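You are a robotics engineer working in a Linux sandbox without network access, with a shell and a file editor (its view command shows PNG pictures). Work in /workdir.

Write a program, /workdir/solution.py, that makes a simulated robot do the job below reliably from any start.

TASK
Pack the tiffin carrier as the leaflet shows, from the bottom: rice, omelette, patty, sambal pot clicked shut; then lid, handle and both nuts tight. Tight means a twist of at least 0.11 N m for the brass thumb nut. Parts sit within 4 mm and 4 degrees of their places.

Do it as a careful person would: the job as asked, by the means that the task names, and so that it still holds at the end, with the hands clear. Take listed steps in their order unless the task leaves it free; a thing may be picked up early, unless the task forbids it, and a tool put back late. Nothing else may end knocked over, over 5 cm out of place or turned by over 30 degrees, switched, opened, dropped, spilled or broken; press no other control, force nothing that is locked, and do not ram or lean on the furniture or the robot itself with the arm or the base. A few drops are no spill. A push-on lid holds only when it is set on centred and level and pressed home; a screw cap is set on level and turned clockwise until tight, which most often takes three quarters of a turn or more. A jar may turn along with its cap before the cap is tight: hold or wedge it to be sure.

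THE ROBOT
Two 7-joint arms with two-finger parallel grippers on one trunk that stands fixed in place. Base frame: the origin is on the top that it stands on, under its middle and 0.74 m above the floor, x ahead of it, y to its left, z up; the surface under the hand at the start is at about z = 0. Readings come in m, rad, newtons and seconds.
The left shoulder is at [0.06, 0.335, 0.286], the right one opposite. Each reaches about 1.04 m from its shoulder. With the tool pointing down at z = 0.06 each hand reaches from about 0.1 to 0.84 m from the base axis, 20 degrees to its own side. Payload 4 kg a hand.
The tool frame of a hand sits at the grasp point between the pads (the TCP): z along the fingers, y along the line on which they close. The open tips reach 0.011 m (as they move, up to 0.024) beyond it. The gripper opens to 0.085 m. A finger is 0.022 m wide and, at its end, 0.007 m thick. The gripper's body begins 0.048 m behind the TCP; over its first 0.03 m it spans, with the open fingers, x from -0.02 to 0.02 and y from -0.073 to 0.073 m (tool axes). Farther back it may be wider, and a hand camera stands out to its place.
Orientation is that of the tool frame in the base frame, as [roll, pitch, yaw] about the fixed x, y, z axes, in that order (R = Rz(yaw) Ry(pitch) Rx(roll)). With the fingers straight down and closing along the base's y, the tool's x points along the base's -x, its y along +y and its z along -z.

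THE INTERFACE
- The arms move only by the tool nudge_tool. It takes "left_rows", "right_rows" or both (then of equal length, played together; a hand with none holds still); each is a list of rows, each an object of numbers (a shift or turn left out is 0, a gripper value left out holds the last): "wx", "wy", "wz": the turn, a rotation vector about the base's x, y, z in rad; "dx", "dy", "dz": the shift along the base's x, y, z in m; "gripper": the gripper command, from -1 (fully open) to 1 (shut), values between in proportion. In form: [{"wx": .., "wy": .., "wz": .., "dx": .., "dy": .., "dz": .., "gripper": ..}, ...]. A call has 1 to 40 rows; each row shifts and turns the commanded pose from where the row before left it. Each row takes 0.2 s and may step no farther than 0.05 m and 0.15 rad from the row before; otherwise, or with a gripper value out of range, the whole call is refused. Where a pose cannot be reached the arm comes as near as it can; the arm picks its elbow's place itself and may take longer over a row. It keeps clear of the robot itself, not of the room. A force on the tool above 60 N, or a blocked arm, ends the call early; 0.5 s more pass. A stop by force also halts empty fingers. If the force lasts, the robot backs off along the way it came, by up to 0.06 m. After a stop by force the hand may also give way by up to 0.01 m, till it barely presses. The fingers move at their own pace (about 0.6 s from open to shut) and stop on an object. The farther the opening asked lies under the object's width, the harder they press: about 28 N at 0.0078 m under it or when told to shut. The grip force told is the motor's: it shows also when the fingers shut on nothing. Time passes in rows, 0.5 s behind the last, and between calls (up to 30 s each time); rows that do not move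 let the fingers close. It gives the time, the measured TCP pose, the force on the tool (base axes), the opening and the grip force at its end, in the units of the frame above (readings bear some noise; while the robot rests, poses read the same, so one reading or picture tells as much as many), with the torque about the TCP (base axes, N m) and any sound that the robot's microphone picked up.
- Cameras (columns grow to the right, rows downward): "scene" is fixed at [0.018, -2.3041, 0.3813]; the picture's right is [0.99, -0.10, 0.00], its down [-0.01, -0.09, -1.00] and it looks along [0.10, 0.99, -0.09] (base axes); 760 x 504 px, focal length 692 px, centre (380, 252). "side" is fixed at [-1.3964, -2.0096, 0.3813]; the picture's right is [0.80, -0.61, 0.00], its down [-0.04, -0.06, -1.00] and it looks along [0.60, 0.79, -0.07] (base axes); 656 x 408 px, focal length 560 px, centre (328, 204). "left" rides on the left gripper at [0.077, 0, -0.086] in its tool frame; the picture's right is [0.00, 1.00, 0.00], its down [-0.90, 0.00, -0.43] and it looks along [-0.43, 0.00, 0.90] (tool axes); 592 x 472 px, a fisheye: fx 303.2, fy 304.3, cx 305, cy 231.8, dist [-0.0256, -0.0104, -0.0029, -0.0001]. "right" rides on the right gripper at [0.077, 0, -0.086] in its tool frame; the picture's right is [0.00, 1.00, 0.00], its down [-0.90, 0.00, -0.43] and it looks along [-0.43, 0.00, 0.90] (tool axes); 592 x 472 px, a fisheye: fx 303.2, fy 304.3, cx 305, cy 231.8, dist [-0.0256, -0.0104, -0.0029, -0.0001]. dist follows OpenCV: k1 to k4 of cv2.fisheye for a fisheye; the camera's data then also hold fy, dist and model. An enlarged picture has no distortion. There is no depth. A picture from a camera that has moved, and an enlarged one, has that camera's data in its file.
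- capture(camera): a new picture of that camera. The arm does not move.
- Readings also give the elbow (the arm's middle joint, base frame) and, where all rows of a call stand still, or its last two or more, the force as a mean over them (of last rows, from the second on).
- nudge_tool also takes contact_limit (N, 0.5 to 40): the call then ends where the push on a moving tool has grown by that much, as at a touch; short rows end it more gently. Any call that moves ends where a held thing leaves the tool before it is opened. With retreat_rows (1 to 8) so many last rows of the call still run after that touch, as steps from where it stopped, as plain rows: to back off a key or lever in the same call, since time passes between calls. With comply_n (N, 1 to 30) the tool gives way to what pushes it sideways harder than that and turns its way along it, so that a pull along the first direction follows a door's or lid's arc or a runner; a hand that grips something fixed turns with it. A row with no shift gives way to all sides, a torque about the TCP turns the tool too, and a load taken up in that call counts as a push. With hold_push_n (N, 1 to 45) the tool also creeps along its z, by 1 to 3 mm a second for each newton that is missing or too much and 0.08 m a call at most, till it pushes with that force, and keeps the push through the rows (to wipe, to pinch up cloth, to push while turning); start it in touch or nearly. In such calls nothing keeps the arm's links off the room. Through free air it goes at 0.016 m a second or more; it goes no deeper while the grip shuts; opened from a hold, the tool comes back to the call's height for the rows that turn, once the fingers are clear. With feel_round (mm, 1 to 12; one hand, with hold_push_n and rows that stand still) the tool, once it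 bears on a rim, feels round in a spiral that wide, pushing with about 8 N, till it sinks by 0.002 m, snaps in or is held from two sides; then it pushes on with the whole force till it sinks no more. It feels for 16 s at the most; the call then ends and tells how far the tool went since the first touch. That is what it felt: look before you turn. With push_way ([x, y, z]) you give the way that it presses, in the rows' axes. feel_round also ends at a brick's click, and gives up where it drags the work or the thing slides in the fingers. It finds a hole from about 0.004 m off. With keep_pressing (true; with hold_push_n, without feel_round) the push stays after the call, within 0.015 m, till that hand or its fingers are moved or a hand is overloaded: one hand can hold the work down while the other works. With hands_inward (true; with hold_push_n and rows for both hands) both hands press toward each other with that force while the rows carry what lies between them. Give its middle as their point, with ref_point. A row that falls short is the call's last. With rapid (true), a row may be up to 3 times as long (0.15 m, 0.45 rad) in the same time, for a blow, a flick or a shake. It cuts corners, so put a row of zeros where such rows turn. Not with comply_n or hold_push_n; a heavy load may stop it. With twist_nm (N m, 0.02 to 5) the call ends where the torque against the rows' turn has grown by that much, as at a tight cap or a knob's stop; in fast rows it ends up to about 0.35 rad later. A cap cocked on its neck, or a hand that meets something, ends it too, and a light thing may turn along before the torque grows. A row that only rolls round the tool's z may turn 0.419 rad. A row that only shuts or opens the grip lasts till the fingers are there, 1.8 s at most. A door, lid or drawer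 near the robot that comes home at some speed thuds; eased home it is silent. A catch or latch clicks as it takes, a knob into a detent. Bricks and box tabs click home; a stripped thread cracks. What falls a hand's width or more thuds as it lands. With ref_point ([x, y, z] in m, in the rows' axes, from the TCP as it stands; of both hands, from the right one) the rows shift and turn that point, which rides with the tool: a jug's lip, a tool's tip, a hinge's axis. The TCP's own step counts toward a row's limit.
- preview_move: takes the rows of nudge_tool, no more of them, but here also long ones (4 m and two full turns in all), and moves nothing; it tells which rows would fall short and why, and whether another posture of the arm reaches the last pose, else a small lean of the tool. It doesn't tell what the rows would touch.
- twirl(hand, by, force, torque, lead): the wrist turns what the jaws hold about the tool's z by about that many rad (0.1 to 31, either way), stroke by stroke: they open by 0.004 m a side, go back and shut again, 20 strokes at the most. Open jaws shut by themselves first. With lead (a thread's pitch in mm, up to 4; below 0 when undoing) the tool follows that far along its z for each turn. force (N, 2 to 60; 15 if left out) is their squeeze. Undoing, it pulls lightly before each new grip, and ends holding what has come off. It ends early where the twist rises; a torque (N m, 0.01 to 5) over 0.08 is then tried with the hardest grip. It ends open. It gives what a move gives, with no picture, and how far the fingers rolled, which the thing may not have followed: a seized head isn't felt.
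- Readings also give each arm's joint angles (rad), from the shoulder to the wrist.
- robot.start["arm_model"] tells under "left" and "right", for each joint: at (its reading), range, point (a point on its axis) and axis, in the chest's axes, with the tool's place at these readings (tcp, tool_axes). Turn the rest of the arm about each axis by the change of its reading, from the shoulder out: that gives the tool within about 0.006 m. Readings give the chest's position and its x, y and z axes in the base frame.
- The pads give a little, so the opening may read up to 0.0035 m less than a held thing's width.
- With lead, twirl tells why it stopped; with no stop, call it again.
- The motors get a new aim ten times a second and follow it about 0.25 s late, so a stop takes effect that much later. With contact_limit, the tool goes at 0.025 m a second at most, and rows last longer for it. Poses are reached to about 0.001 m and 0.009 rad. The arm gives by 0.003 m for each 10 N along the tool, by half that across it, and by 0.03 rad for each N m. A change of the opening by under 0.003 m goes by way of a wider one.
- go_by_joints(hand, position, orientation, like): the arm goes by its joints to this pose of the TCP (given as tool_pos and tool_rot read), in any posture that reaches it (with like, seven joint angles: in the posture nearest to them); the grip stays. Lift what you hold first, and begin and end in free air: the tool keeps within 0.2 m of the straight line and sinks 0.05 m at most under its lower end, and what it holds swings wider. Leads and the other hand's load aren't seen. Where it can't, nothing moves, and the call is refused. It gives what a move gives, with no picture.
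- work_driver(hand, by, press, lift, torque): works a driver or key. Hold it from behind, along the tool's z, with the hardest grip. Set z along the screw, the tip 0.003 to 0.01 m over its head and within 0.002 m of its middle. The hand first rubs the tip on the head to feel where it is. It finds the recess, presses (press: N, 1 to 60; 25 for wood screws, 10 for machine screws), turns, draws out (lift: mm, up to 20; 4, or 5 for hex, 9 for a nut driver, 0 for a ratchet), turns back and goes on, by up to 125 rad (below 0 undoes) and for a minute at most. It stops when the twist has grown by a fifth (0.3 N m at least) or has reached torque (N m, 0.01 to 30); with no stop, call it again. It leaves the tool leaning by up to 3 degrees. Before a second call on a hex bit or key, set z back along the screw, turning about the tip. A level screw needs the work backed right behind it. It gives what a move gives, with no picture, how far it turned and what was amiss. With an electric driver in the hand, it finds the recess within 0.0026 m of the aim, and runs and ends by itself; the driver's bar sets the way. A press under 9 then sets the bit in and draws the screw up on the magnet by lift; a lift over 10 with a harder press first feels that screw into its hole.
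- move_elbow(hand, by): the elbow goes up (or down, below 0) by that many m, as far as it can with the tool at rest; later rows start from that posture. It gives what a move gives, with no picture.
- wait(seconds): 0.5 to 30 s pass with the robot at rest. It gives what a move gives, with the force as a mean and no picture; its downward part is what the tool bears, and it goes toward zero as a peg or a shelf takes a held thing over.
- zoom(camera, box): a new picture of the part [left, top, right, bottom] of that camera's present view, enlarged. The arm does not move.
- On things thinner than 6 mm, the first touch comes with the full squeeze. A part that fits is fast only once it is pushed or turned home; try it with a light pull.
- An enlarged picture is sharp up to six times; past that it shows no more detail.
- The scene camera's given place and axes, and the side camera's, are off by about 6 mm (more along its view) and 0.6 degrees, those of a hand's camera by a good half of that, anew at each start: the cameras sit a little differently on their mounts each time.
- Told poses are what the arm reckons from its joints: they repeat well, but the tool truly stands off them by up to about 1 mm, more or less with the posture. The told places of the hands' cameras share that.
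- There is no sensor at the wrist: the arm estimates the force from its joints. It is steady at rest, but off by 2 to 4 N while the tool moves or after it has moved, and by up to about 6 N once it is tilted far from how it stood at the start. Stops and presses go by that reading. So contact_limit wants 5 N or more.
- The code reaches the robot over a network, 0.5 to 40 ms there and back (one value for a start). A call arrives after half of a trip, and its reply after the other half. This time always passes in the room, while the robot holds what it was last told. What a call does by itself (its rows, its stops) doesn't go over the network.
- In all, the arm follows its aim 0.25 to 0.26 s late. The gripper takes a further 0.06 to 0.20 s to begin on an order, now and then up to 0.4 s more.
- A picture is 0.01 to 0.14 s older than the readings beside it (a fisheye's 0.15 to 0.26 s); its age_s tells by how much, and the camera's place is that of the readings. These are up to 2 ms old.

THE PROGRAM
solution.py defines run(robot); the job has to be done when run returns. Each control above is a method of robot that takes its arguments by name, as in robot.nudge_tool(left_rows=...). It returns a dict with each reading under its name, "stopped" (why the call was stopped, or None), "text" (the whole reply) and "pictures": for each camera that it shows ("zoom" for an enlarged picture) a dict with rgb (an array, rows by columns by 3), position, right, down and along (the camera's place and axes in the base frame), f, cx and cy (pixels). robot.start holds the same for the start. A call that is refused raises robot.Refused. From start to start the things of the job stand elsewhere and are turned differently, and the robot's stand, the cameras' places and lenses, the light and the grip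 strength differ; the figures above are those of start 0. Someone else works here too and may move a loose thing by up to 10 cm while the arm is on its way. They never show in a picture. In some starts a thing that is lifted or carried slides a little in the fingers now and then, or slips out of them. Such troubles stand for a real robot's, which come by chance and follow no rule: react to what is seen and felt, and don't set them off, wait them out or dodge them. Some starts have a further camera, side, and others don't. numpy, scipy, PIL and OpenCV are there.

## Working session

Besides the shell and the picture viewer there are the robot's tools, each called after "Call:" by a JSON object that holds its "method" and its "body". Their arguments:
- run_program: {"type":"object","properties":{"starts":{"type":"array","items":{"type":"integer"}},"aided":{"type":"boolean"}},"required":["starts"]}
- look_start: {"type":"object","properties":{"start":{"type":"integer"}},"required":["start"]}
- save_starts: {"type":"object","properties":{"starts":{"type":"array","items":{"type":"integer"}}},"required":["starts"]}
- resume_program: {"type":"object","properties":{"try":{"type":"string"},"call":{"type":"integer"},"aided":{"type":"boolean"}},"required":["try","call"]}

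Start 0 reads:
t: 0.0
left_tool_pos: [0.4232, 0.4813, 0.268]
left_tool_rot: [-3.141, 0.002, -3.14]
left_wrist_force: [0.0, 0.0, 0.0]
left_torque: [0.0, 0.0, 0.0]
left_width: 0.0852
left_grip_force: 0.2
left_joint angles: [0.061, 0.262, 0.59, 1.724, -0.155, 1.203, -2.576]
left_elbow: [0.1721, 0.3299, 0.691]
right_tool_pos: [0.3762, 0.013, 0.3071]
right_tool_rot: [3.14, 0.002, -3.142]
right_wrist_force: [0.0, 0.0, 0.0]
right_torque: [0.0, 0.0, 0.0]
right_width: 0.0852
right_grip_force: 0.0
right_joint angles: [0.829, 0.382, 0.009, 1.379, -0.003, 1.379, 2.321]
right_elbow: [0.1699, -0.218, 0.6761]
chest position: [0.0001, -0.0001, 0.2859]
chest axes: [[1.0, 0.0004, 0.0], [-0.0004, 1.0, 0.0], [0.0, 0.0, 1.0]]
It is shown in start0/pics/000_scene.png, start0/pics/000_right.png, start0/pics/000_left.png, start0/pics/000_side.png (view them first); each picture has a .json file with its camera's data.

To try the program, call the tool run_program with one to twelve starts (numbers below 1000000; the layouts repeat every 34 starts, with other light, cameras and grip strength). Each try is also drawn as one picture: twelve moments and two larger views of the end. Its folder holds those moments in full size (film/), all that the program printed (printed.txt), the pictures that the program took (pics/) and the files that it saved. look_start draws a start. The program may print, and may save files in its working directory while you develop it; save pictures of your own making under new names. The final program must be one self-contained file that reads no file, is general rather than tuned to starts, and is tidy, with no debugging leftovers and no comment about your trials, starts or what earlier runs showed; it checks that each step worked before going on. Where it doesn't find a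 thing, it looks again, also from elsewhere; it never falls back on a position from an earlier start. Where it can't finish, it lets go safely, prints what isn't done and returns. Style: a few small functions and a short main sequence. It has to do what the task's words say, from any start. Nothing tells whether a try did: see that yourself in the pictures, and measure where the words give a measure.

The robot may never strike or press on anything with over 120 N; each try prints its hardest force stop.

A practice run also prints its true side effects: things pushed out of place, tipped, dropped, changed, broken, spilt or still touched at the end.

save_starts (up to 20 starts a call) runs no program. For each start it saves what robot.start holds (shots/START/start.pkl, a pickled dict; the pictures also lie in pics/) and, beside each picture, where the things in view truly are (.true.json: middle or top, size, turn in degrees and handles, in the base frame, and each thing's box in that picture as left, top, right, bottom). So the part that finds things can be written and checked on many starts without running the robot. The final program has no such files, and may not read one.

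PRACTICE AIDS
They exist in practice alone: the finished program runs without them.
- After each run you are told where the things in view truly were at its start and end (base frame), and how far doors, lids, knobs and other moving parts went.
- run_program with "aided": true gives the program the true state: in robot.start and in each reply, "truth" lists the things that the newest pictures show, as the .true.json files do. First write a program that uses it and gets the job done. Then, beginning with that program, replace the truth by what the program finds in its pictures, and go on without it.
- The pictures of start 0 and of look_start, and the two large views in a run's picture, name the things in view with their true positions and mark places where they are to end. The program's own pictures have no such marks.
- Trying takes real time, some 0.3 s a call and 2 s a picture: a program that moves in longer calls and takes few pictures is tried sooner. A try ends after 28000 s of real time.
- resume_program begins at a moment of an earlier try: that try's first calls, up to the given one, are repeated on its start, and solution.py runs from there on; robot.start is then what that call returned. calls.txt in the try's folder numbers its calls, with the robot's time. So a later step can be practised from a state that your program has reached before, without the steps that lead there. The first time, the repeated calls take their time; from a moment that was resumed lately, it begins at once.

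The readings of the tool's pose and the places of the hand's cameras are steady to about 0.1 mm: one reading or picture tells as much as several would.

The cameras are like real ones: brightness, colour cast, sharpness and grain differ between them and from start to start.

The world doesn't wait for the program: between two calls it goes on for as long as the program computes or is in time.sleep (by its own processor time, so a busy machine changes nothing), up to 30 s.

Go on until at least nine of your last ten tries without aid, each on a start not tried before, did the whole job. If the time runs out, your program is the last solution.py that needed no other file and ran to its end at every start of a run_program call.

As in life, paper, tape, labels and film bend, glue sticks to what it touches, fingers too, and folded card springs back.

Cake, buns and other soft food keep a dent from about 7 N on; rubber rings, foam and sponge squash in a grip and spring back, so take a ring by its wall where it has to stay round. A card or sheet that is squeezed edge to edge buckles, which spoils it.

```bash
cd /workdir; ls -laR . | head -50; nproc; free -g; python3 -c "import cv2, scipy, numpy, sys; print(cv2.__version__, scipy.__version__, numpy.__version__, sys.version)"; for f in start0/pics/*.json; do echo $f; cat $f; echo; done
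```

```text
.:
total 16
drwxr-xr-x  4 agent agent 4096 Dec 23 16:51 .
drwxr-xr-x 22 root  root  4096 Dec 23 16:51 ..
drwxr-xr-x  2 agent agent 4096 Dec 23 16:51 pics
drwxr-xr-x  3 agent agent 4096 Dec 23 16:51 start0

./pics:
total 8
drwxr-xr-x 2 agent agent 4096 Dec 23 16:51 .
drwxr-xr-x 4 agent agent 4096 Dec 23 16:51 ..

./start0:
total 12
drwxr-xr-x 3 agent agent 4096 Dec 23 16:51 .
drwxr-xr-x 4 agent agent 4096 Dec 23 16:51 ..
drwxr-xr-x 2 agent agent 4096 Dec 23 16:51 pics

./start0/pics:
total 1684
drwxr-xr-x 2 agent agent   4096 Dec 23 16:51 .
drwxr-xr-x 3 agent agent   4096 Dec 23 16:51 ..
-rw-r--r-- 1 agent agent    274 Jan  1  1970 000_left.json
-rw-r--r-- 1 agent agent 415305 Jan  1  1970 000_left.png
-rw-r--r-- 1 agent agent    272 Jan  1  1970 000_right.json
-rw-r--r-- 1 agent agent 443236 Jan  1  1970 000_right.png
-rw-r--r-- 1 agent agent    198 Jan  1  1970 000_scene.json
-rw-r--r-- 1 agent agent 496012 Jan  1  1970 000_scene.png
-rw-r--r-- 1 agent agent    199 Jan  1  1970 000_side.json
-rw-r--r-- 1 agent agent 331818 Jan  1  1970 000_side.png
2
               total        used        free      shared  buff/cache   available
Mem:               3           0           3           0           0           3
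Swap:              0           0           0
4.12.0 1.16.1 2.3.5 3.13.15 (main, Aug  5 2026, 12:25:43) [GCC 15.3.0]
start0/pics/000_left.json
{"position": [0.3454, 0.4815, 0.354], "right": [-0.0033, 1.0, -0.0005], "down": [0.9017, 0.0031, 0.4324], "along": [0.4324, 0.0009, -0.9017], "f": 303.2, "cx": 305.0, "cy": 231.8, "fy": 304.3, "dist": [-0.0256, -0.0104, -0.0029, -0.0001], "model": "fisheye", "age_s": 0.237}
start0/pics/000_right.json
{"position": [0.2986, 0.0132, 0.393], "right": [-0.0017, 1.0, 0.0012], "down": [0.9016, 0.001, 0.4326], "along": [0.4326, 0.0018, -0.9016], "f": 303.2, "cx": 305.0, "cy": 231.8, "fy": 304.3, "dist": [-0.0256, -0.0104, -0.0029, -0.0001], "model": "fisheye", "age_s": 0.177}
start0/pics/000_scene.json
{"position": [0.018, -2.3041, 0.3813], "right": [0.9945, -0.1048, 0.0], "down": [-0.0092, -0.0872, -0.9962], "along": [0.1044, 0.9907, -0.0877], "f": 692.4, "cx": 380.0, "cy": 252.0, "age_s": 0.075}
start0/pics/000_side.json
{"position": [-1.3964, -2.0096, 0.3813], "right": [0.7957, -0.6057, 0.0], "down": [-0.0434, -0.057, -0.9974], "along": [0.6041, 0.7937, -0.0716], "f": 560.5, "cx": 328.0, "cy": 204.0, "age_s": 0.065}
```

View /workdir/start0/pics/000_scene.png

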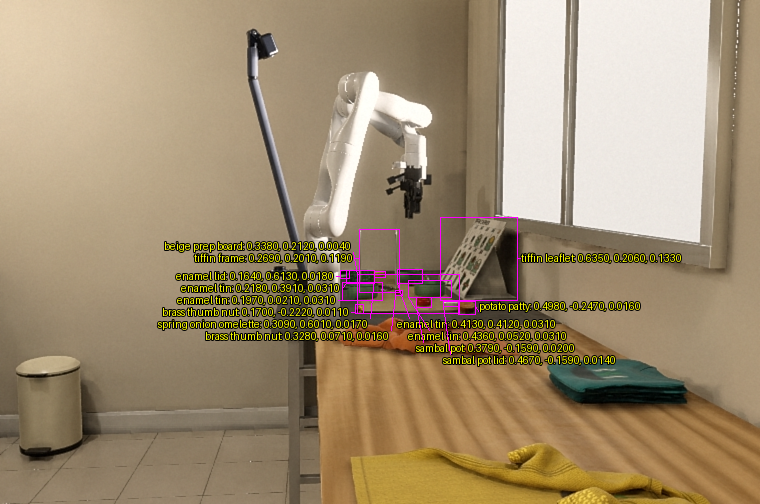

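View /workdir/start0/pics/000_right.png

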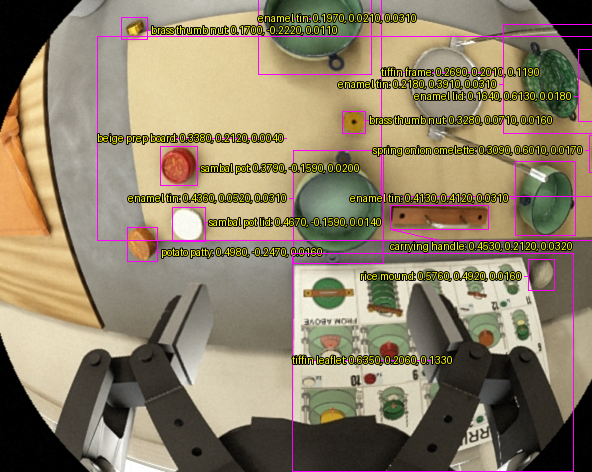

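View /workdir/start0/pics/000_left.png

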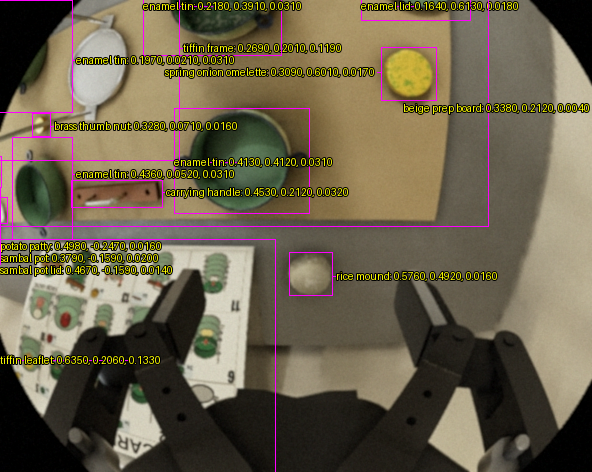

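View /workdir/start0/pics/000_side.png

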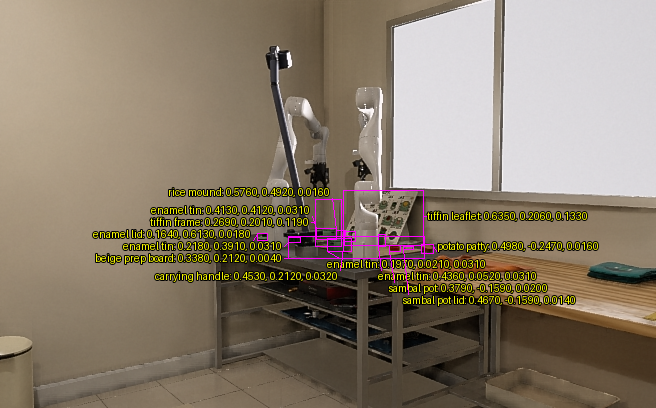

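Call:
{"method": "save_starts", "body": {"starts": [0,1,2,3,4,5,6,7,8,9,10,11,12,13,14,15,16,17,18,19]}}

```text
shots/0: start.pkl, pics/000_scene.true.json, pics/000_right.true.json, pics/000_left.true.json, pics/000_side.true.json
shots/1: start.pkl, pics/000_scene.true.json, pics/000_right.true.json, pics/000_left.true.json, pics/000_side.true.json
shots/2: start.pkl, pics/000_scene.true.json, pics/000_right.true.json, pics/000_left.true.json, pics/000_side.true.json
shots/3: start.pkl, pics/000_scene.true.json, pics/000_right.true.json, pics/000_left.true.json, pics/000_side.true.json
shots/4: start.pkl, pics/000_scene.true.json, pics/000_right.true.json, pics/000_left.true.json, pics/000_side.true.json
shots/5: start.pkl, pics/000_scene.true.json, pics/000_right.true.json, pics/000_left.true.json, pics/000_side.true.json
shots/6: start.pkl, pics/000_scene.true.json, pics/000_right.true.json, pics/000_left.true.json, pics/000_side.true.json
shots/7: start.pkl, pics/000_scene.true.json, pics/000_right.true.json, pics/000_left.true.json, pics/000_side.true.json
shots/8: start.pkl, pics/000_scene.true.json, pics/000_right.true.json, pics/000_left.true.json, pics/000_side.true.json
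shots/9: start.pkl, pics/000_scene.true.json, pics/000_right.true.json, pics/000_left.true.json, pics/000_side.true.json
shots/10: start.pkl, pics/000_scene.true.json, pics/000_right.true.json, pics/000_left.true.json, pics/000_side.true.json
shots/11: start.pkl, pics/000_scene.true.json, pics/000_right.true.json, pics/000_left.true.json, pics/000_side.true.json
shots/12: start.pkl, pics/000_scene.true.json, pics/000_right.true.json, pics/000_left.true.json, pics/000_side.true.json
shots/13: start.pkl, pics/000_scene.true.json, pics/000_right.true.json, pics/000_left.true.json, pics/000_side.true.json
shots/14: start.pkl, pics/000_scene.true.json, pics/000_right.true.json, pics/000_left.true.json, pics/000_side.true.json
shots/15: start.pkl, pics/000_scene.true.json, pics/000_right.true.json, pics/000_left.true.json, pics/000_side.true.json
shots/16: start.pkl, pics/000_scene.true.json, pics/000_right.true.json, pics/000_left.true.json, pics/000_side.true.json
shots/17: start.pkl, pics/000_scene.true.json, pics/000_right.true.json, pics/000_left.true.json, pics/000_side.true.json
shots/18: start.pkl, pics/000_scene.true.json, pics/000_right.true.json, pics/000_left.true.json, pics/000_side.true.json
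shots/19: start.pkl, pics/000_scene.true.json, pics/000_right.true.json, pics/000_left.true.json, pics/000_side.true.json
```

```bash
cd /workdir; ls -R shots/0; cat shots/0/pics/000_right.true.json; echo; python3 -c "
import pickle
s=pickle.load(open('shots/0/start.pkl','rb'))
for k,v in s.items():
    if k=='pictures':
        for c,p in v.items(): print(c,{a:(b if a!='rgb' else b.shape) for a,b in p.items()})
    else: print(k,':',v)
"
```

```text
shots/0:
pics
start.pkl

shots/0/pics:
000_left.json
000_left.png
000_left.true.json
000_right.json
000_right.png
000_right.true.json
000_scene.json
000_scene.png
000_scene.true.json
000_side.json
000_side.png
000_side.true.json
{"time_s": 0.0, "things": [{"name": "tiffin frame", "centre": [0.269, 0.201, 0.119], "size": [0.154, 0.112, 0.222], "yaw": -12.0, "tilt": 0, "foot_top_z": [0.008, 0.23], "box": [381, -48, 618, 196]}, {"name": "enamel tin", "centre": [0.218, 0.391, 0.031], "size": [0.15, 0.11, 0.046], "yaw": -130.0, "tilt": 0, "foot_top_z": [0.008, 0.054], "box": [503, 24, 592, 133]}, {"name": "enamel tin", "centre": [0.413, 0.412, 0.031], "size": [0.15, 0.11, 0.046], "yaw": -90.0, "tilt": 0, "foot_top_z": [0.008, 0.054], "box": [515, 161, 575, 235]}, {"name": "enamel tin", "centre": [0.197, 0.021, 0.031], "size": [0.15, 0.11, 0.046], "yaw": -157.0, "tilt": 0, "foot_top_z": [0.008, 0.054], "box": [258, -33, 371, 74]}, {"name": "enamel tin", "centre": [0.436, 0.052, 0.031], "size": [0.15, 0.11, 0.046], "yaw": 176.0, "tilt": 0, "foot_top_z": [0.008, 0.054], "box": [293, 150, 383, 263]}, {"name": "rice mound", "centre": [0.576, 0.492, 0.016], "size": [0.058, 0.058, 0.031], "yaw": -128.0, "tilt": 0, "foot_top_z": [0.0, 0.031], "box": [528, 259, 554, 290]}, {"name": "spring onion omelette", "centre": [0.309, 0.601, 0.017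], "size": [0.056, 0.056, 0.017], "yaw": 137.0, "tilt": 0, "foot_top_z": [0.008, 0.025], "box": [589, 135, 611, 172]}, {"name": "potato patty", "centre": [0.498, -0.247, 0.016], "size": [0.052, 0.052, 0.021], "yaw": 80.0, "tilt": 16, "foot_top_z": [-0.002, 0.035], "box": [127, 227, 157, 261]}, {"name": "sambal pot", "centre": [0.379, -0.159, 0.02], "size": [0.048, 0.048, 0.024], "yaw": 79.0, "tilt": 0, "foot_top_z": [0.008, 0.032], "box": [160, 146, 197, 185]}, {"name": "enamel lid", "centre": [0.164, 0.613, 0.018], "size": [0.111, 0.111, 0.023], "yaw": 166.0, "tilt": 8, "foot_top_z": [-0.002, 0.038], "box": [578, 49, 616, 121]}, {"name": "carrying handle", "centre": [0.453, 0.212, 0.032], "size": [0.16, 0.024, 0.049], "yaw": -90.0, "tilt": 0, "foot_top_z": [0.008, 0.057], "box": [390, 205, 488, 229]}, {"name": "sambal pot lid", "centre": [0.467, -0.159, 0.014], "size": [0.048, 0.048, 0.011], "yaw": -34.0, "tilt": 0, "foot_top_z": [0.008, 0.019], "box": [172, 207, 205, 241]}, {"name": "brass thumb nut", "centre": [0.328, 0.071, 0.016], "size": [0.026, 0.025, 0.016], "yaw": 11.0, "tilt": 0, "foot_top_z": [0.008, 0.024], "box": [342, 111, 365, 133]}, {"name": "brass thumb nut", "centre": [0.17, -0.222, 0.011], "size": [0.026, 0.025, 0.016], "yaw": 154.0, "tilt": 50, "foot_top_z": [-0.006, 0.029], "box": [121, 17, 147, 39]}, {"name": "beige prep board", "centre": [0.338, 0.212, 0.004], "size": [0.9, 0.32, 0.008], "yaw": -90.0, "tilt": 0, "foot_top_z": [0.0, 0.008], "box": [97, 36, 627, 240]}, {"name": "tiffin leaflet", "centre": [0.635, 0.206, 0.133], "size": [0.42, 0.193, 0.265], "yaw": -90.0, "tilt": 0, "foot_top_z": [0.0, 0.265], "box": [292, 253, 573, 471]}]}
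stopped : None
text : t: 0.0
left_tool_pos: [0.4232, 0.4813, 0.268]
left_tool_rot: [-3.141, 0.002, -3.14]
left_wrist_force: [0.0, 0.0, 0.0]
left_torque: [0.0, 0.0, 0.0]
left_width: 0.0852
left_grip_force: 0.2
left_joint angles: [0.061, 0.262, 0.59, 1.724, -0.155, 1.203, -2.576]
left_elbow: [0.1721, 0.3299, 0.691]
right_tool_pos: [0.3762, 0.013, 0.3071]
right_tool_rot: [3.14, 0.002, -3.142]
right_wrist_force: [0.0, 0.0, 0.0]
right_torque: [0.0, 0.0, 0.0]
right_width: 0.0852
right_grip_force: 0.0
right_joint angles: [0.829, 0.382, 0.009, 1.379, -0.003, 1.379, 2.321]
right_elbow: [0.1699, -0.218, 0.6761]
chest position: [0.0001, -0.0001, 0.2859]
chest axes: [[1.0, 0.0004, 0.0], [-0.0004, 1.0, 0.0], [0.0, 0.0, 1.0]]
t : 0.0
left_tool_pos : [0.4232, 0.4813, 0.268]
left_tool_rot : [-3.141, 0.002, -3.14]
left_wrist_force : [0.0, 0.0, 0.0]
left_torque : [0.0, 0.0, 0.0]
left_width : 0.0852
left_grip_force : 0.2
left_joint angles : [0.061, 0.262, 0.59, 1.724, -0.155, 1.203, -2.576]
left_elbow : [0.1721, 0.3299, 0.691]
right_tool_pos : [0.3762, 0.013, 0.3071]
right_tool_rot : [3.14, 0.002, -3.142]
right_wrist_force : [0.0, 0.0, 0.0]
right_torque : [0.0, 0.0, 0.0]
right_width : 0.0852
right_grip_force : 0.0
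right_joint angles : [0.829, 0.382, 0.009, 1.379, -0.003, 1.379, 2.321]
right_elbow : [0.1699, -0.218, 0.6761]
chest position : [0.0001, -0.0001, 0.2859]
chest axes : [[1.0, 0.0004, 0.0], [-0.0004, 1.0, 0.0], [0.0, 0.0, 1.0]]
scene {'position': array([ 0.018 , -2.3041,  0.3813]), 'right': array([ 0.9945, -0.1048,  0.    ]), 'down': array([-0.0092, -0.0872, -0.9962]), 'along': array([ 0.1044,  0.9907, -0.0877]), 'f': 692.4, 'cx': 380.0, 'cy': 252.0, 'age_s': 0.075, 'rgb': (504, 760, 3)}
right {'position': array([0.2986, 0.0132, 0.393 ]), 'right': array([-0.0017,  1.    ,  0.0012]), 'down': array([0.9016, 0.001 , 0.4326]), 'along': array([ 0.4326,  0.0018, -0.9016]), 'f': 303.2, 'cx': 305.0, 'cy': 231.8, 'fy': 304.3, 'dist': array([-0.0256, -0.0104, -0.0029, -0.0001]), 'model': 'fisheye', 'age_s': 0.177, 'rgb': (472, 592, 3)}
left {'position': array([0.3454, 0.4815, 0.354 ]), 'right': array([-3.3e-03,  1.0e+00, -5.0e-04]), 'down': array([0.9017, 0.0031, 0.4324]), 'along': array([ 4.324e-01,  9.000e-04, -9.017e-01]), 'f': 303.2, 'cx': 305.0, 'cy': 231.8, 'fy': 304.3, 'dist': array([-0.0256, -0.0104, -0.0029, -0.0001]), 'model': 'fisheye', 'age_s': 0.237, 'rgb': (472, 592, 3)}
side {'position': array([-1.3964, -2.0096,  0.3813]), 'right': array([ 0.7957, -0.6057,  0.    ]), 'down': array([-0.0434, -0.057 , -0.9974]), 'along': array([ 0.6041,  0.7937, -0.0716]), 'f': 560.5, 'cx': 328.0, 'cy': 204.0, 'age_s': 0.065, 'rgb': (408, 656, 3)}
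arm_model : {'left': {'at': [0.06178, 0.2611, 0.5894, 1.72386, -0.15533, 1.20253, -2.57541], 'range': [[-3.05433, 3.05433], [-2.19911, 2.19911], [-3.05433, 3.05433], [0.03491, 2.53073], [-3.05433, 3.05433], [-2.04204, 2.04204], [-3.05433, 3.05433]], 'point': [[0.06, 0.33, -0.1283], [0.0603, 0.3354, 0.0], [0.1149, 0.3384, 0.2033], [0.1723, 0.3295, 0.4056], [0.3393, 0.4286, 0.3298], [0.4228, 0.4816, 0.2917], [0.4231, 0.4814, 0.1243]], 'axis': [[0.0, 0.0, -1.0], [0.0617, 0.9981, 0.0], [0.2577, -0.0159, 0.9661], [-0.4847, 0.8628, 0.1435], [0.7868, 0.5018, -0.3594], [-0.538, 0.843, -0.0009], [0.0011, -0.0004, -1.0]], 'slides': [False, False, False, False, False, False, False], 'tcp': [0.4232, 0.4814, -0.0178], 'tool_axes': [[-1.0, -0.0018, -0.0011], [-0.0018, 1.0, -0.0004], [0.0011, -0.0004, -1.0]]}, 'right': {'at': [0.82903, 0.38275, 0.00908, 1.37794, -0.00349, 1.37916, 2.32181], 'range': [[-3.05433, 3.05433], [-2.19911, 2.19911], [-3.05433, 3.05433], [0.03491, 2.53073], [-3.05433, 3.05433], [-2.04204, 2.04204], [-3.05433, 3.05433]], 'point': [[0.06, -0.33, -0.1283], [0.064, -0.3336, 0.0], [0.1218, -0.28, 0.1952], [0.1702, -0.2177, 0.3903], [0.3052, -0.0637, 0.3509], [0.376, 0.0124, 0.3309], [0.3761, 0.0128, 0.1635]], 'axis': [[0.0, 0.0, 1.0], [-0.7372, 0.6756, 0.0], [-0.2524, -0.2754, -0.9276], [-0.7316, 0.6818, -0.0034], [-0.67, -0.718, 0.1888], [-0.7311, 0.6823, 0.0001], [-0.0011, -0.0012, 1.0]], 'slides': [False, False, False, False, False, False, False], 'tcp': [0.3762, 0.0129, 0.0214], 'tool_axes': [[-1.0, -0.0001, -0.0011], [-0.0001, 1.0, 0.0012], [0.0011, 0.0012, -1.0]]}}
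```

Call:
{"method": "save_starts", "body": {"starts": [20,21,22,23,24,25,26,27,28,29,30,31,32,33]}}

```text
shots/20: start.pkl, pics/000_scene.true.json, pics/000_right.true.json, pics/000_left.true.json, pics/000_side.true.json
shots/21: start.pkl, pics/000_scene.true.json, pics/000_right.true.json, pics/000_left.true.json, pics/000_side.true.json
shots/22: start.pkl, pics/000_scene.true.json, pics/000_right.true.json, pics/000_left.true.json, pics/000_side.true.json
shots/23: start.pkl, pics/000_scene.true.json, pics/000_right.true.json, pics/000_left.true.json, pics/000_side.true.json
shots/24: start.pkl, pics/000_scene.true.json, pics/000_right.true.json, pics/000_left.true.json, pics/000_side.true.json
shots/25: start.pkl, pics/000_scene.true.json, pics/000_right.true.json, pics/000_left.true.json, pics/000_side.true.json
shots/26: start.pkl, pics/000_scene.true.json, pics/000_right.true.json, pics/000_left.true.json, pics/000_side.true.json
shots/27: start.pkl, pics/000_scene.true.json, pics/000_right.true.json, pics/000_left.true.json, pics/000_side.true.json
shots/28: start.pkl, pics/000_scene.true.json, pics/000_right.true.json, pics/000_left.true.json, pics/000_side.true.json
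shots/29: start.pkl, pics/000_scene.true.json, pics/000_right.true.json, pics/000_left.true.json, pics/000_side.true.json
shots/30: start.pkl, pics/000_scene.true.json, pics/000_right.true.json, pics/000_left.true.json, pics/000_side.true.json
shots/31: start.pkl, pics/000_scene.true.json, pics/000_right.true.json, pics/000_left.true.json, pics/000_side.true.json
shots/32: start.pkl, pics/000_scene.true.json, pics/000_right.true.json, pics/000_left.true.json, pics/000_side.true.json
shots/33: start.pkl, pics/000_scene.true.json, pics/000_right.true.json, pics/000_left.true.json, pics/000_side.true.json
```

```bash
cd /workdir; mkdir -p dev; cat > dev/layouts.py <<'E'
import json,glob,pickle,numpy as np,cv2
def things(s):
    out={}
    for f in glob.glob(f'shots/{s}/pics/*.true.json'):
        for t in json.load(open(f))['things']:
            out[(t['name'],tuple(t['centre']))]=t
    return sorted(out.values(),key=lambda t:t['name'])
if __name__=='__main__':
  for s in range(0,34):
    st=pickle.load(open(f'shots/{s}/start.pkl','rb'))
    print('==',s,st['left_tool_pos'],st['right_tool_pos'],st['chest position'],list(st['pictures']))
    if s<5:
      for t in things(s): print('   ',t['name'],t['centre'],t['size'],t['yaw'],t['tilt'],t['foot_top_z'], {k:v for k,v in t.items() if k not in('name','centre','size','yaw','tilt','foot_top_z','box')})
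E
python3 dev/layouts.py
```

```text
== 0 [0.4232, 0.4813, 0.268] [0.3762, 0.013, 0.3071] [0.0001, -0.0001, 0.2859] ['scene', 'right', 'left', 'side']
    beige prep board [0.338, 0.212, 0.004] [0.9, 0.32, 0.008] -90.0 0 [0.0, 0.008] {}
    brass thumb nut [0.328, 0.071, 0.016] [0.026, 0.025, 0.016] 11.0 0 [0.008, 0.024] {}
    brass thumb nut [0.17, -0.222, 0.011] [0.026, 0.025, 0.016] 154.0 50 [-0.006, 0.029] {}
    carrying handle [0.453, 0.212, 0.032] [0.16, 0.024, 0.049] -90.0 0 [0.008, 0.057] {}
    enamel lid [0.164, 0.613, 0.018] [0.111, 0.111, 0.023] 166.0 8 [-0.002, 0.038] {}
    enamel tin [0.218, 0.391, 0.031] [0.15, 0.11, 0.046] -130.0 0 [0.008, 0.054] {}
    enamel tin [0.413, 0.412, 0.031] [0.15, 0.11, 0.046] -90.0 0 [0.008, 0.054] {}
    enamel tin [0.197, 0.021, 0.031] [0.15, 0.11, 0.046] -157.0 0 [0.008, 0.054] {}
    enamel tin [0.436, 0.052, 0.031] [0.15, 0.11, 0.046] 176.0 0 [0.008, 0.054] {}
    potato patty [0.498, -0.247, 0.016] [0.052, 0.052, 0.021] 80.0 16 [-0.002, 0.035] {}
    rice mound [0.576, 0.492, 0.016] [0.058, 0.058, 0.031] -128.0 0 [0.0, 0.031] {}
    sambal pot [0.379, -0.159, 0.02] [0.048, 0.048, 0.024] 79.0 0 [0.008, 0.032] {}
    sambal pot lid [0.467, -0.159, 0.014] [0.048, 0.048, 0.011] -34.0 0 [0.008, 0.019] {}
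    spring onion omelette [0.309, 0.601, 0.017] [0.056, 0.056, 0.017] 137.0 0 [0.008, 0.025] {}
    tiffin frame [0.269, 0.201, 0.119] [0.154, 0.112, 0.222] -12.0 0 [0.008, 0.23] {}
    tiffin leaflet [0.635, 0.206, 0.133] [0.42, 0.193, 0.265] -90.0 0 [0.0, 0.265] {}
== 1 [0.4068, 0.4637, 0.3348] [0.3761, 0.0039, 0.3599] [0.0, 0.0, 0.2858] ['scene', 'right', 'left', 'side']
    beige prep board [0.338, 0.212, 0.004] [0.9, 0.32, 0.008] -90.0 0 [0.0, 0.008] {}
    brass thumb nut [0.305, -0.194, 0.016] [0.026, 0.025, 0.016] -125.0 0 [0.008, 0.024] {}
    brass thumb nut [0.243, -0.267, 0.008] [0.026, 0.025, 0.016] 78.0 0 [0.0, 0.016] {}
    carrying handle [0.453, 0.212, 0.032] [0.16, 0.024, 0.049] -90.0 0 [0.008, 0.057] {}
    enamel lid [0.51, 0.623, 0.018] [0.111, 0.111, 0.023] -149.0 8 [-0.004, 0.04] {}
    enamel tin [0.204, 0.47, 0.031] [0.15, 0.11, 0.046] 0.0 0 [0.008, 0.054] {}
    enamel tin [0.413, 0.412, 0.031] [0.15, 0.11, 0.046] -90.0 0 [0.008, 0.054] {}
    enamel tin [0.137, -0.149, 0.027] [0.15, 0.11, 0.046] 85.0 5 [-0.001, 0.056] {}
    enamel tin [0.428, 0.057, 0.031] [0.15, 0.11, 0.046] 2.0 0 [0.008, 0.054] {}
    potato patty [0.595, -0.071, 0.011] [0.052, 0.052, 0.021] -121.0 0 [0.0, 0.021] {}
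    rice mound [0.191, 0.599, 0.024] [0.058, 0.058, 0.031] -170.0 0 [0.008, 0.039] {}
    sambal pot [0.17, 0.143, 0.018] [0.048, 0.048, 0.024] -156.0 18 [-0.003, 0.039] {}
    sambal pot lid [0.415, -0.224, 0.014] [0.048, 0.048, 0.011] 170.0 0 [0.008, 0.019] {}
    spring onion omelette [0.515, 0.468, 0.013] [0.056, 0.056, 0.017] 92.0 12 [-0.001, 0.028] {}
    tiffin frame [0.279, 0.22, 0.119] [0.154, 0.112, 0.222] 90.0 0 [0.008, 0.23] {}
    tiffin leaflet [0.62, 0.208, 0.133] [0.42, 0.193, 0.265] -89.0 0 [0.0, 0.265] {}
== 2 [0.4323, 0.454, 0.3438] [0.3758, 0.0127, 0.3299] [0.0, 0.0002, 0.2858] ['scene', 'right', 'left', 'side']
    beige prep board [0.338, 0.112, 0.004] [0.9, 0.32, 0.008] -90.0 0 [0.0, 0.008] {}
    brass thumb nut [0.019, -0.169, 0.008] [0.026, 0.025, 0.016] -74.0 0 [0.0, 0.016] {}
    brass thumb nut [0.451, -0.333, 0.016] [0.026, 0.025, 0.016] 31.0 0 [0.008, 0.024] {}
    carrying handle [0.453, 0.112, 0.032] [0.16, 0.024, 0.049] -90.0 0 [0.008, 0.057] {}
    enamel lid [0.46, 0.573, 0.018] [0.111, 0.111, 0.023] 62.0 8 [-0.004, 0.04] {}
    enamel tin [0.192, 0.321, 0.031] [0.15, 0.11, 0.046] -102.0 0 [0.008, 0.054] {}
    enamel tin [0.4, 0.322, 0.031] [0.15, 0.11, 0.046] -72.0 0 [0.008, 0.054] {}
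    enamel tin [0.148, -0.042, 0.028] [0.15, 0.11, 0.046] -157.0 6 [-0.004, 0.06] {}
    enamel tin [0.413, -0.088, 0.031] [0.15, 0.11, 0.046] -90.0 0 [0.008, 0.054] {}
    potato patty [0.332, -0.321, 0.019] [0.052, 0.052, 0.021] -87.0 0 [0.008, 0.029] {}
    rice mound [0.195, 0.468, 0.024] [0.058, 0.058, 0.031] 102.0 0 [0.008, 0.039] {}
    sambal pot [0.589, -0.272, 0.012] [0.048, 0.048, 0.024] 39.0 0 [0.0, 0.024] {}
    sambal pot lid [0.361, -0.228, 0.014] [0.048, 0.048, 0.011] -74.0 0 [0.008, 0.019] {}
    spring onion omelette [0.22, 0.566, 0.016] [0.056, 0.056, 0.017] 163.0 19 [-0.003, 0.035] {}
    tiffin frame [0.353, 0.087, 0.119] [0.154, 0.112, 0.222] 86.0 0 [0.008, 0.23] {}
    tiffin leaflet [0.631, 0.093, 0.133] [0.42, 0.193, 0.265] -90.0 0 [0.0, 0.265] {}
== 3 [0.4013, 0.4983, 0.3343] [0.3756, -0.0169, 0.3495] [-0.0, 0.0002, 0.2858] ['scene', 'right', 'left', 'side']
    beige prep board [0.338, 0.112, 0.004] [0.9, 0.32, 0.008] -90.0 0 [0.0, 0.008] {}
    brass thumb nut [0.192, -0.394, 0.008] [0.026, 0.025, 0.016] -70.0 0 [0.0, 0.016] {}
    brass thumb nut [0.394, -0.307, 0.016] [0.026, 0.025, 0.016] -5.0 0 [0.008, 0.024] {}
    carrying handle [0.453, 0.112, 0.032] [0.16, 0.024, 0.049] -90.0 0 [0.008, 0.057] {}
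    enamel lid [0.491, 0.476, 0.02] [0.111, 0.111, 0.023] 117.0 0 [0.008, 0.031] {}
    enamel tin [0.288, 0.311, 0.031] [0.15, 0.11, 0.046] -5.0 0 [0.008, 0.054] {}
    enamel tin [0.437, 0.288, 0.031] [0.15, 0.11, 0.046] 89.0 0 [0.008, 0.054] {}
    enamel tin [0.164, -0.059, 0.029] [0.15, 0.11, 0.046] 85.0 8 [-0.002, 0.06] {}
    enamel tin [0.388, -0.072, 0.031] [0.15, 0.11, 0.046] 35.0 0 [0.008, 0.054] {}
    potato patty [0.397, -0.387, 0.011] [0.052, 0.052, 0.021] -174.0 0 [0.0, 0.021] {}
    rice mound [0.165, 0.106, 0.021] [0.058, 0.058, 0.031] -79.0 12 [-0.001, 0.043] {}
    sambal pot [0.492, -0.329, 0.02] [0.048, 0.048, 0.024] -31.0 0 [0.008, 0.032] {}
    sambal pot lid [0.191, -0.315, 0.014] [0.048, 0.048, 0.011] 123.0 0 [0.008, 0.019] {}
    spring onion omelette [0.295, 0.495, 0.017] [0.056, 0.056, 0.017] 11.0 0 [0.008, 0.025] {}
    tiffin frame [0.323, 0.112, 0.119] [0.154, 0.112, 0.222] -90.0 0 [0.008, 0.23] {}
    tiffin leaflet [0.628, 0.099, 0.133] [0.42, 0.193, 0.265] -91.0 0 [0.0, 0.265] {}
== 4 [0.4642, 0.283, 0.2972] [0.3732, -0.0481, 0.2949] [0.0001, 0.0001, 0.2856] ['scene', 'right', 'left', 'side']
    beige prep board [0.338, 0.012, 0.004] [0.9, 0.32, 0.008] -90.0 0 [0.0, 0.008] {}
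    brass thumb nut [0.356, -0.47, 0.008] [0.026, 0.025, 0.016] -88.0 0 [0.0, 0.016] {}
    brass thumb nut [0.342, -0.252, 0.016] [0.026, 0.025, 0.016] -60.0 0 [0.008, 0.024] {}
    carrying handle [0.453, 0.012, 0.032] [0.16, 0.024, 0.049] -90.0 0 [0.008, 0.057] {}
    enamel lid [0.487, 0.423, 0.02] [0.111, 0.111, 0.023] -14.0 0 [0.008, 0.031] {}
    enamel tin [0.185, 0.219, 0.031] [0.15, 0.11, 0.046] -10.0 0 [0.008, 0.054] {}
    enamel tin [0.413, 0.212, 0.031] [0.15, 0.11, 0.046] -90.0 0 [0.008, 0.054] {}
    enamel tin [0.139, -0.16, 0.027] [0.15, 0.11, 0.046] 144.0 5 [-0.004, 0.059] {}
    enamel tin [0.534, -0.294, 0.028] [0.15, 0.11, 0.046] -79.0 6 [-0.002, 0.057] {}
    potato patty [0.173, -0.39, 0.017] [0.052, 0.052, 0.021] -106.0 20 [-0.004, 0.039] {}
    rice mound [0.16, 0.364, 0.02] [0.058, 0.058, 0.031] 157.0 11 [-0.002, 0.043] {}
    sambal pot [0.408, -0.259, 0.02] [0.048, 0.048, 0.024] -19.0 0 [0.008, 0.032] {}
    sambal pot lid [0.413, -0.141, 0.014] [0.048, 0.048, 0.011] -110.0 0 [0.008, 0.019] {}
    spring onion omelette [0.16, 0.529, 0.009] [0.056, 0.056, 0.017] 108.0 0 [0.0, 0.017] {}
    tiffin frame [0.247, 0.039, 0.119] [0.154, 0.112, 0.222] 142.0 0 [0.008, 0.23] {}
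    tiffin leaflet [0.623, 0.032, 0.133] [0.42, 0.193, 0.265] -92.0 0 [0.0, 0.265] {}
== 5 [0.4397, 0.3198, 0.269] [0.453, -0.0795, 0.363] [-0.0001, -0.0002, 0.2859] ['scene', 'right', 'left', 'side']
== 6 [0.3801, 0.2593, 0.3597] [0.4575, -0.0505, 0.2716] [0.0001, 0.0001, 0.2859] ['scene', 'right', 'left', 'side']
== 7 [0.4467, 0.1094, 0.2798] [0.4948, -0.2236, 0.2841] [0.0001, -0.0001, 0.2858] ['scene', 'right', 'left', 'side']
== 8 [0.4571, 0.2937, 0.2906] [0.4426, -0.1269, 0.263] [0.0, -0.0, 0.286] ['scene', 'right', 'left', 'side']
== 9 [0.4049, 0.362, 0.3423] [0.3752, -0.0298, 0.2857] [0.0001, 0.0, 0.2857] ['scene', 'right', 'left', 'side']
== 10 [0.4256, 0.1719, 0.3621] [0.3982, -0.2304, 0.3597] [0.0002, -0.0001, 0.2858] ['scene', 'right', 'left', 'side']
== 11 [0.4599, 0.0177, 0.3717] [0.4284, -0.4577, 0.3317] [-0.0, -0.0001, 0.2858] ['scene', 'right', 'left', 'side']
== 12 [0.3879, 0.5926, 0.3707] [0.3748, 0.0327, 0.293] [0.0, -0.0, 0.2858] ['scene', 'right', 'left', 'side']
== 13 [0.4582, 0.2921, 0.2618] [0.3682, -0.0766, 0.3483] [-0.0001, -0.0, 0.2859] ['scene', 'right', 'left', 'side']
== 14 [0.4073, 0.4627, 0.2717] [0.3743, 0.0349, 0.296] [0.0001, -0.0, 0.2858] ['scene', 'right', 'left', 'side']
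== 15 [0.4591, 0.0306, 0.3672] [0.442, -0.4448, 0.2621] [-0.0, 0.0, 0.2857] ['scene', 'right', 'left', 'side']
== 16 [0.4589, 0.0411, 0.3702] [0.2823, -0.7509, 0.2804] [-0.0, -0.0001, 0.2859] ['scene', 'right', 'left', 'side']
== 17 [0.4602, -0.0047, 0.372] [0.4256, -0.491, 0.3227] [-0.0001, 0.0, 0.2858] ['scene', 'right', 'left', 'side']
== 18 [0.5377, 0.0788, 0.2881] [0.4319, -0.3299, 0.2729] [-0.0001, -0.0, 0.2858] ['scene', 'right', 'left', 'side']
== 19 [0.5239, 0.2652, 0.2854] [0.3726, -0.0535, 0.3575] [-0.0001, -0.0001, 0.2859] ['scene', 'right', 'left', 'side']
== 20 [0.4242, 0.1768, 0.335] [0.4489, -0.1008, 0.2966] [-0.0, 0.0001, 0.2859] ['scene', 'right', 'left', 'side']
== 21 [0.4113, 0.2054, 0.312] [0.4407, -0.1318, 0.2911] [-0.0001, 0.0001, 0.2857] ['scene', 'right', 'left', 'side']
== 22 [0.4115, 0.6297, 0.3176] [0.3759, 0.0102, 0.3662] [-0.0, -0.0002, 0.286] ['scene', 'right', 'left', 'side']
== 23 [0.481, 0.4027, 0.2639] [0.3735, -0.0434, 0.348] [-0.0001, 0.0, 0.2857] ['scene', 'right', 'left', 'side']
== 24 [0.4135, 0.432, 0.291] [0.3762, -0.0106, 0.3368] [0.0, -0.0001, 0.2856] ['scene', 'right', 'left', 'side']
== 25 [0.4141, 0.4774, 0.3026] [0.3754, 0.0257, 0.3512] [0.0002, -0.0001, 0.286] ['scene', 'right', 'left', 'side']
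== 26 [0.4647, 0.281, 0.3305] [0.3581, -0.115, 0.37] [0.0, -0.0001, 0.2859] ['scene', 'right', 'left', 'side']
== 27 [0.3947, 0.4871, 0.3665] [0.3719, 0.0551, 0.3182] [-0.0, 0.0001, 0.2858] ['scene', 'right', 'left', 'side']
== 28 [0.4401, 0.1327, 0.3213] [0.5105, -0.3138, 0.2717] [0.0, -0.0, 0.2859] ['scene', 'right', 'left', 'side']
== 29 [0.3843, 0.3846, 0.3602] [0.3741, 0.0424, 0.3387] [-0.0001, -0.0, 0.2856] ['scene', 'right', 'left', 'side']
== 30 [0.4274, 0.1706, 0.3424] [0.4644, -0.2823, 0.3211] [0.0001, -0.0001, 0.2856] ['scene', 'right', 'left', 'side']
== 31 [0.4794, 0.49, 0.3428] [0.3759, 0.0143, 0.278] [0.0, -0.0002, 0.2858] ['scene', 'right', 'left', 'side']
== 32 [0.4598, 0.0083, 0.3713] [0.3618, -0.2833, 0.3505] [-0.0001, 0.0, 0.286] ['scene', 'right', 'left', 'side']
== 33 [0.4739, 0.2657, 0.3502] [0.3682, -0.0804, 0.3387] [-0.0, 0.0, 0.2859] ['scene', 'right', 'left', 'side']
```

```bash
cd /workdir; cat > dev/plan.py <<'E'
import sys; sys.path.insert(0,'dev')
from layouts import *
def draw(s,S=330):
    W,H=int(1.7*S),int(0.85*S)
    im=np.full((H,W,3),255,np.uint8)
    P=lambda x,y:(int((0.85-y)*S),int((0.78-x)*S))
    for t in sorted(things(s),key=lambda t:t['foot_top_z'][1]):
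        x,y,z=t['centre'];a=np.radians(t['yaw']);u=np.array([np.cos(a),np.sin(a)]);v=np.array([-u[1],u[0]]);c=np.array([x,y]);L,Wd,_=t['size'];n=t['name']
        col={'brass thumb nut':(0,140,200),'enamel lid':(0,80,0),'enamel tin':(80,180,80),'potato patty':(0,90,200),'rice mound':(150,150,150),'sambal pot':(0,0,220),'sambal pot lid':(220,0,220),'spring onion omelette':(0,220,220),'tiffin frame':(200,0,0)}.get(n,(90,90,90))
        if n in('beige prep board','tiffin leaflet','carrying handle'):
            cv2.polylines(im,[np.array([P(*(c+i*u*L/2+j*v*Wd/2)) for i,j in((1,1),(1,-1),(-1,-1),(-1,1))])],True,col,1)
        else:
            cv2.circle(im,P(x,y),int(Wd/2*S),col,2 if t['tilt']==0 else -1)
            if n in('enamel tin','tiffin frame'):
                for i in(1,-1): cv2.circle(im,P(*(c+i*u*0.066)),3,col,-1)
    for y in(.335,-.335): cv2.circle(im,P(0.06,y),int(.05*S),(0,0,0),1)
    cv2.putText(im,str(s),(5,20),0,.7,(0,0,0),2); cv2.rectangle(im,(0,0),(W-1,H-1),(0,0,0))
    return im
for k in range(3):
    ims=[draw(s) if s<34 else draw(0)*0 for s in range(12*k,12*k+12)]
    cv2.imwrite(f'dev/plan{k}.png',np.vstack([np.hstack(ims[i*3:i*3+3]) for i in range(4)]))
E
python3 dev/plan.py
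```

```text
Traceback (most recent call last):
  File "/workdir/dev/plan.py", line 20, in <module>
    ims=[draw(s) if s<34 else draw(0)*0 for s in range(12*k,12*k+12)]
         ~~~~^^^
  File "/workdir/dev/plan.py", line 7, in draw
    for t in sorted(things(s),key=lambda t:t['foot_top_z'][1]):
             ~~~~~~^^^^^^^^^^^^^^^^^^^^^^^^^^^^^^^^^^^^^^^^^^^
  File "/workdir/dev/plan.py", line 7, in <lambda>
    for t in sorted(things(s),key=lambda t:t['foot_top_z'][1]):
                                           ~^^^^^^^^^^^^^^
KeyError: 'foot_top_z'
```

View /workdir/dev/plan0.png

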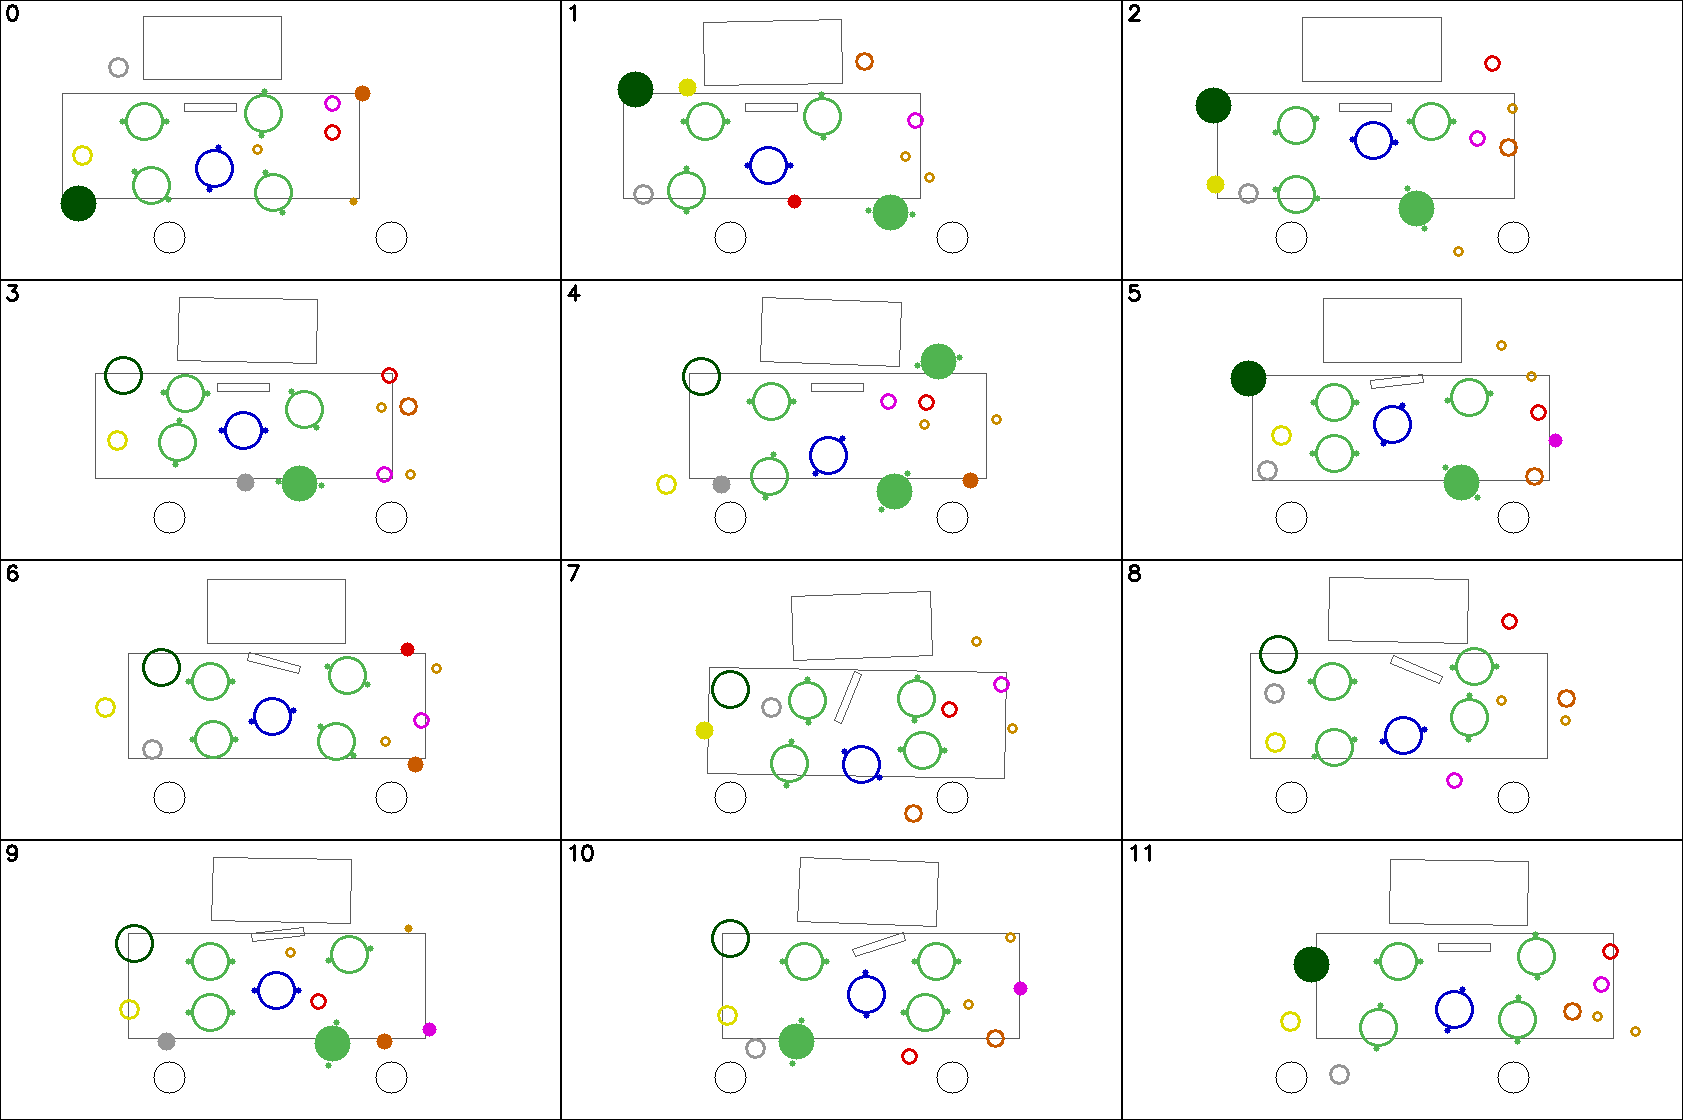

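View /workdir/dev/plan1.png

```text
The path /workdir/dev/plan1.png does not exist. Please provide a valid path.
```

View /workdir/dev/plan2.png

```text
The path /workdir/dev/plan2.png does not exist. Please provide a valid path.
```

```bash
cd /workdir; python3 - <<'E'
import sys; sys.path.insert(0,'dev')
from layouts import *
import collections
names=collections.Counter()
for s in range(34):
    T=things(s)
    for t in T:
        names[(t['name'],tuple(t.get('size',())))]+=1
        if 'foot_top_z' not in t: print(s,t)
for k,v in names.items(): print(k,v)
E
sed -i "s/sorted(things(s),key=lambda t:t\['foot_top_z'\]\[1\])/[t for t in things(s) if 'foot_top_z' in t]/" dev/plan.py; python3 dev/plan.py
```

```text
16 {'name': 'orange t-shirt', 'centre': [0.284, -1.042, 0.01], 'corners': [[0.074, -0.971, 0.002], [0.101, -1.078, 0.002], [0.492, -1.209, 0.002], [0.486, -0.89, 0.01]], 'top_z': 0.048, 'own_corners': [[0.492, -1.209, 0.002], [0.489, -0.901, 0.014], [0.261, -0.927, 0.012], [0.259, -1.174, 0.004]], 'lies_open': 0.63, 'neck': [0.083, -1.027, 0.013], 'box': [-18, 185, -14, 199]}
('beige prep board', (0.9, 0.32, 0.008)) 33
('brass thumb nut', (0.026, 0.025, 0.016)) 68
('carrying handle', (0.16, 0.024, 0.049)) 34
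('enamel lid', (0.111, 0.111, 0.023)) 34
('enamel tin', (0.15, 0.11, 0.046)) 136
('potato patty', (0.052, 0.052, 0.021)) 34
('rice mound', (0.058, 0.058, 0.031)) 34
('sambal pot', (0.048, 0.048, 0.024)) 34
('sambal pot lid', (0.048, 0.048, 0.011)) 34
('spring onion omelette', (0.056, 0.056, 0.017)) 34
('tiffin frame', (0.154, 0.112, 0.222)) 34
('tiffin leaflet', (0.42, 0.193, 0.265)) 34
('orange t-shirt', ()) 1
```

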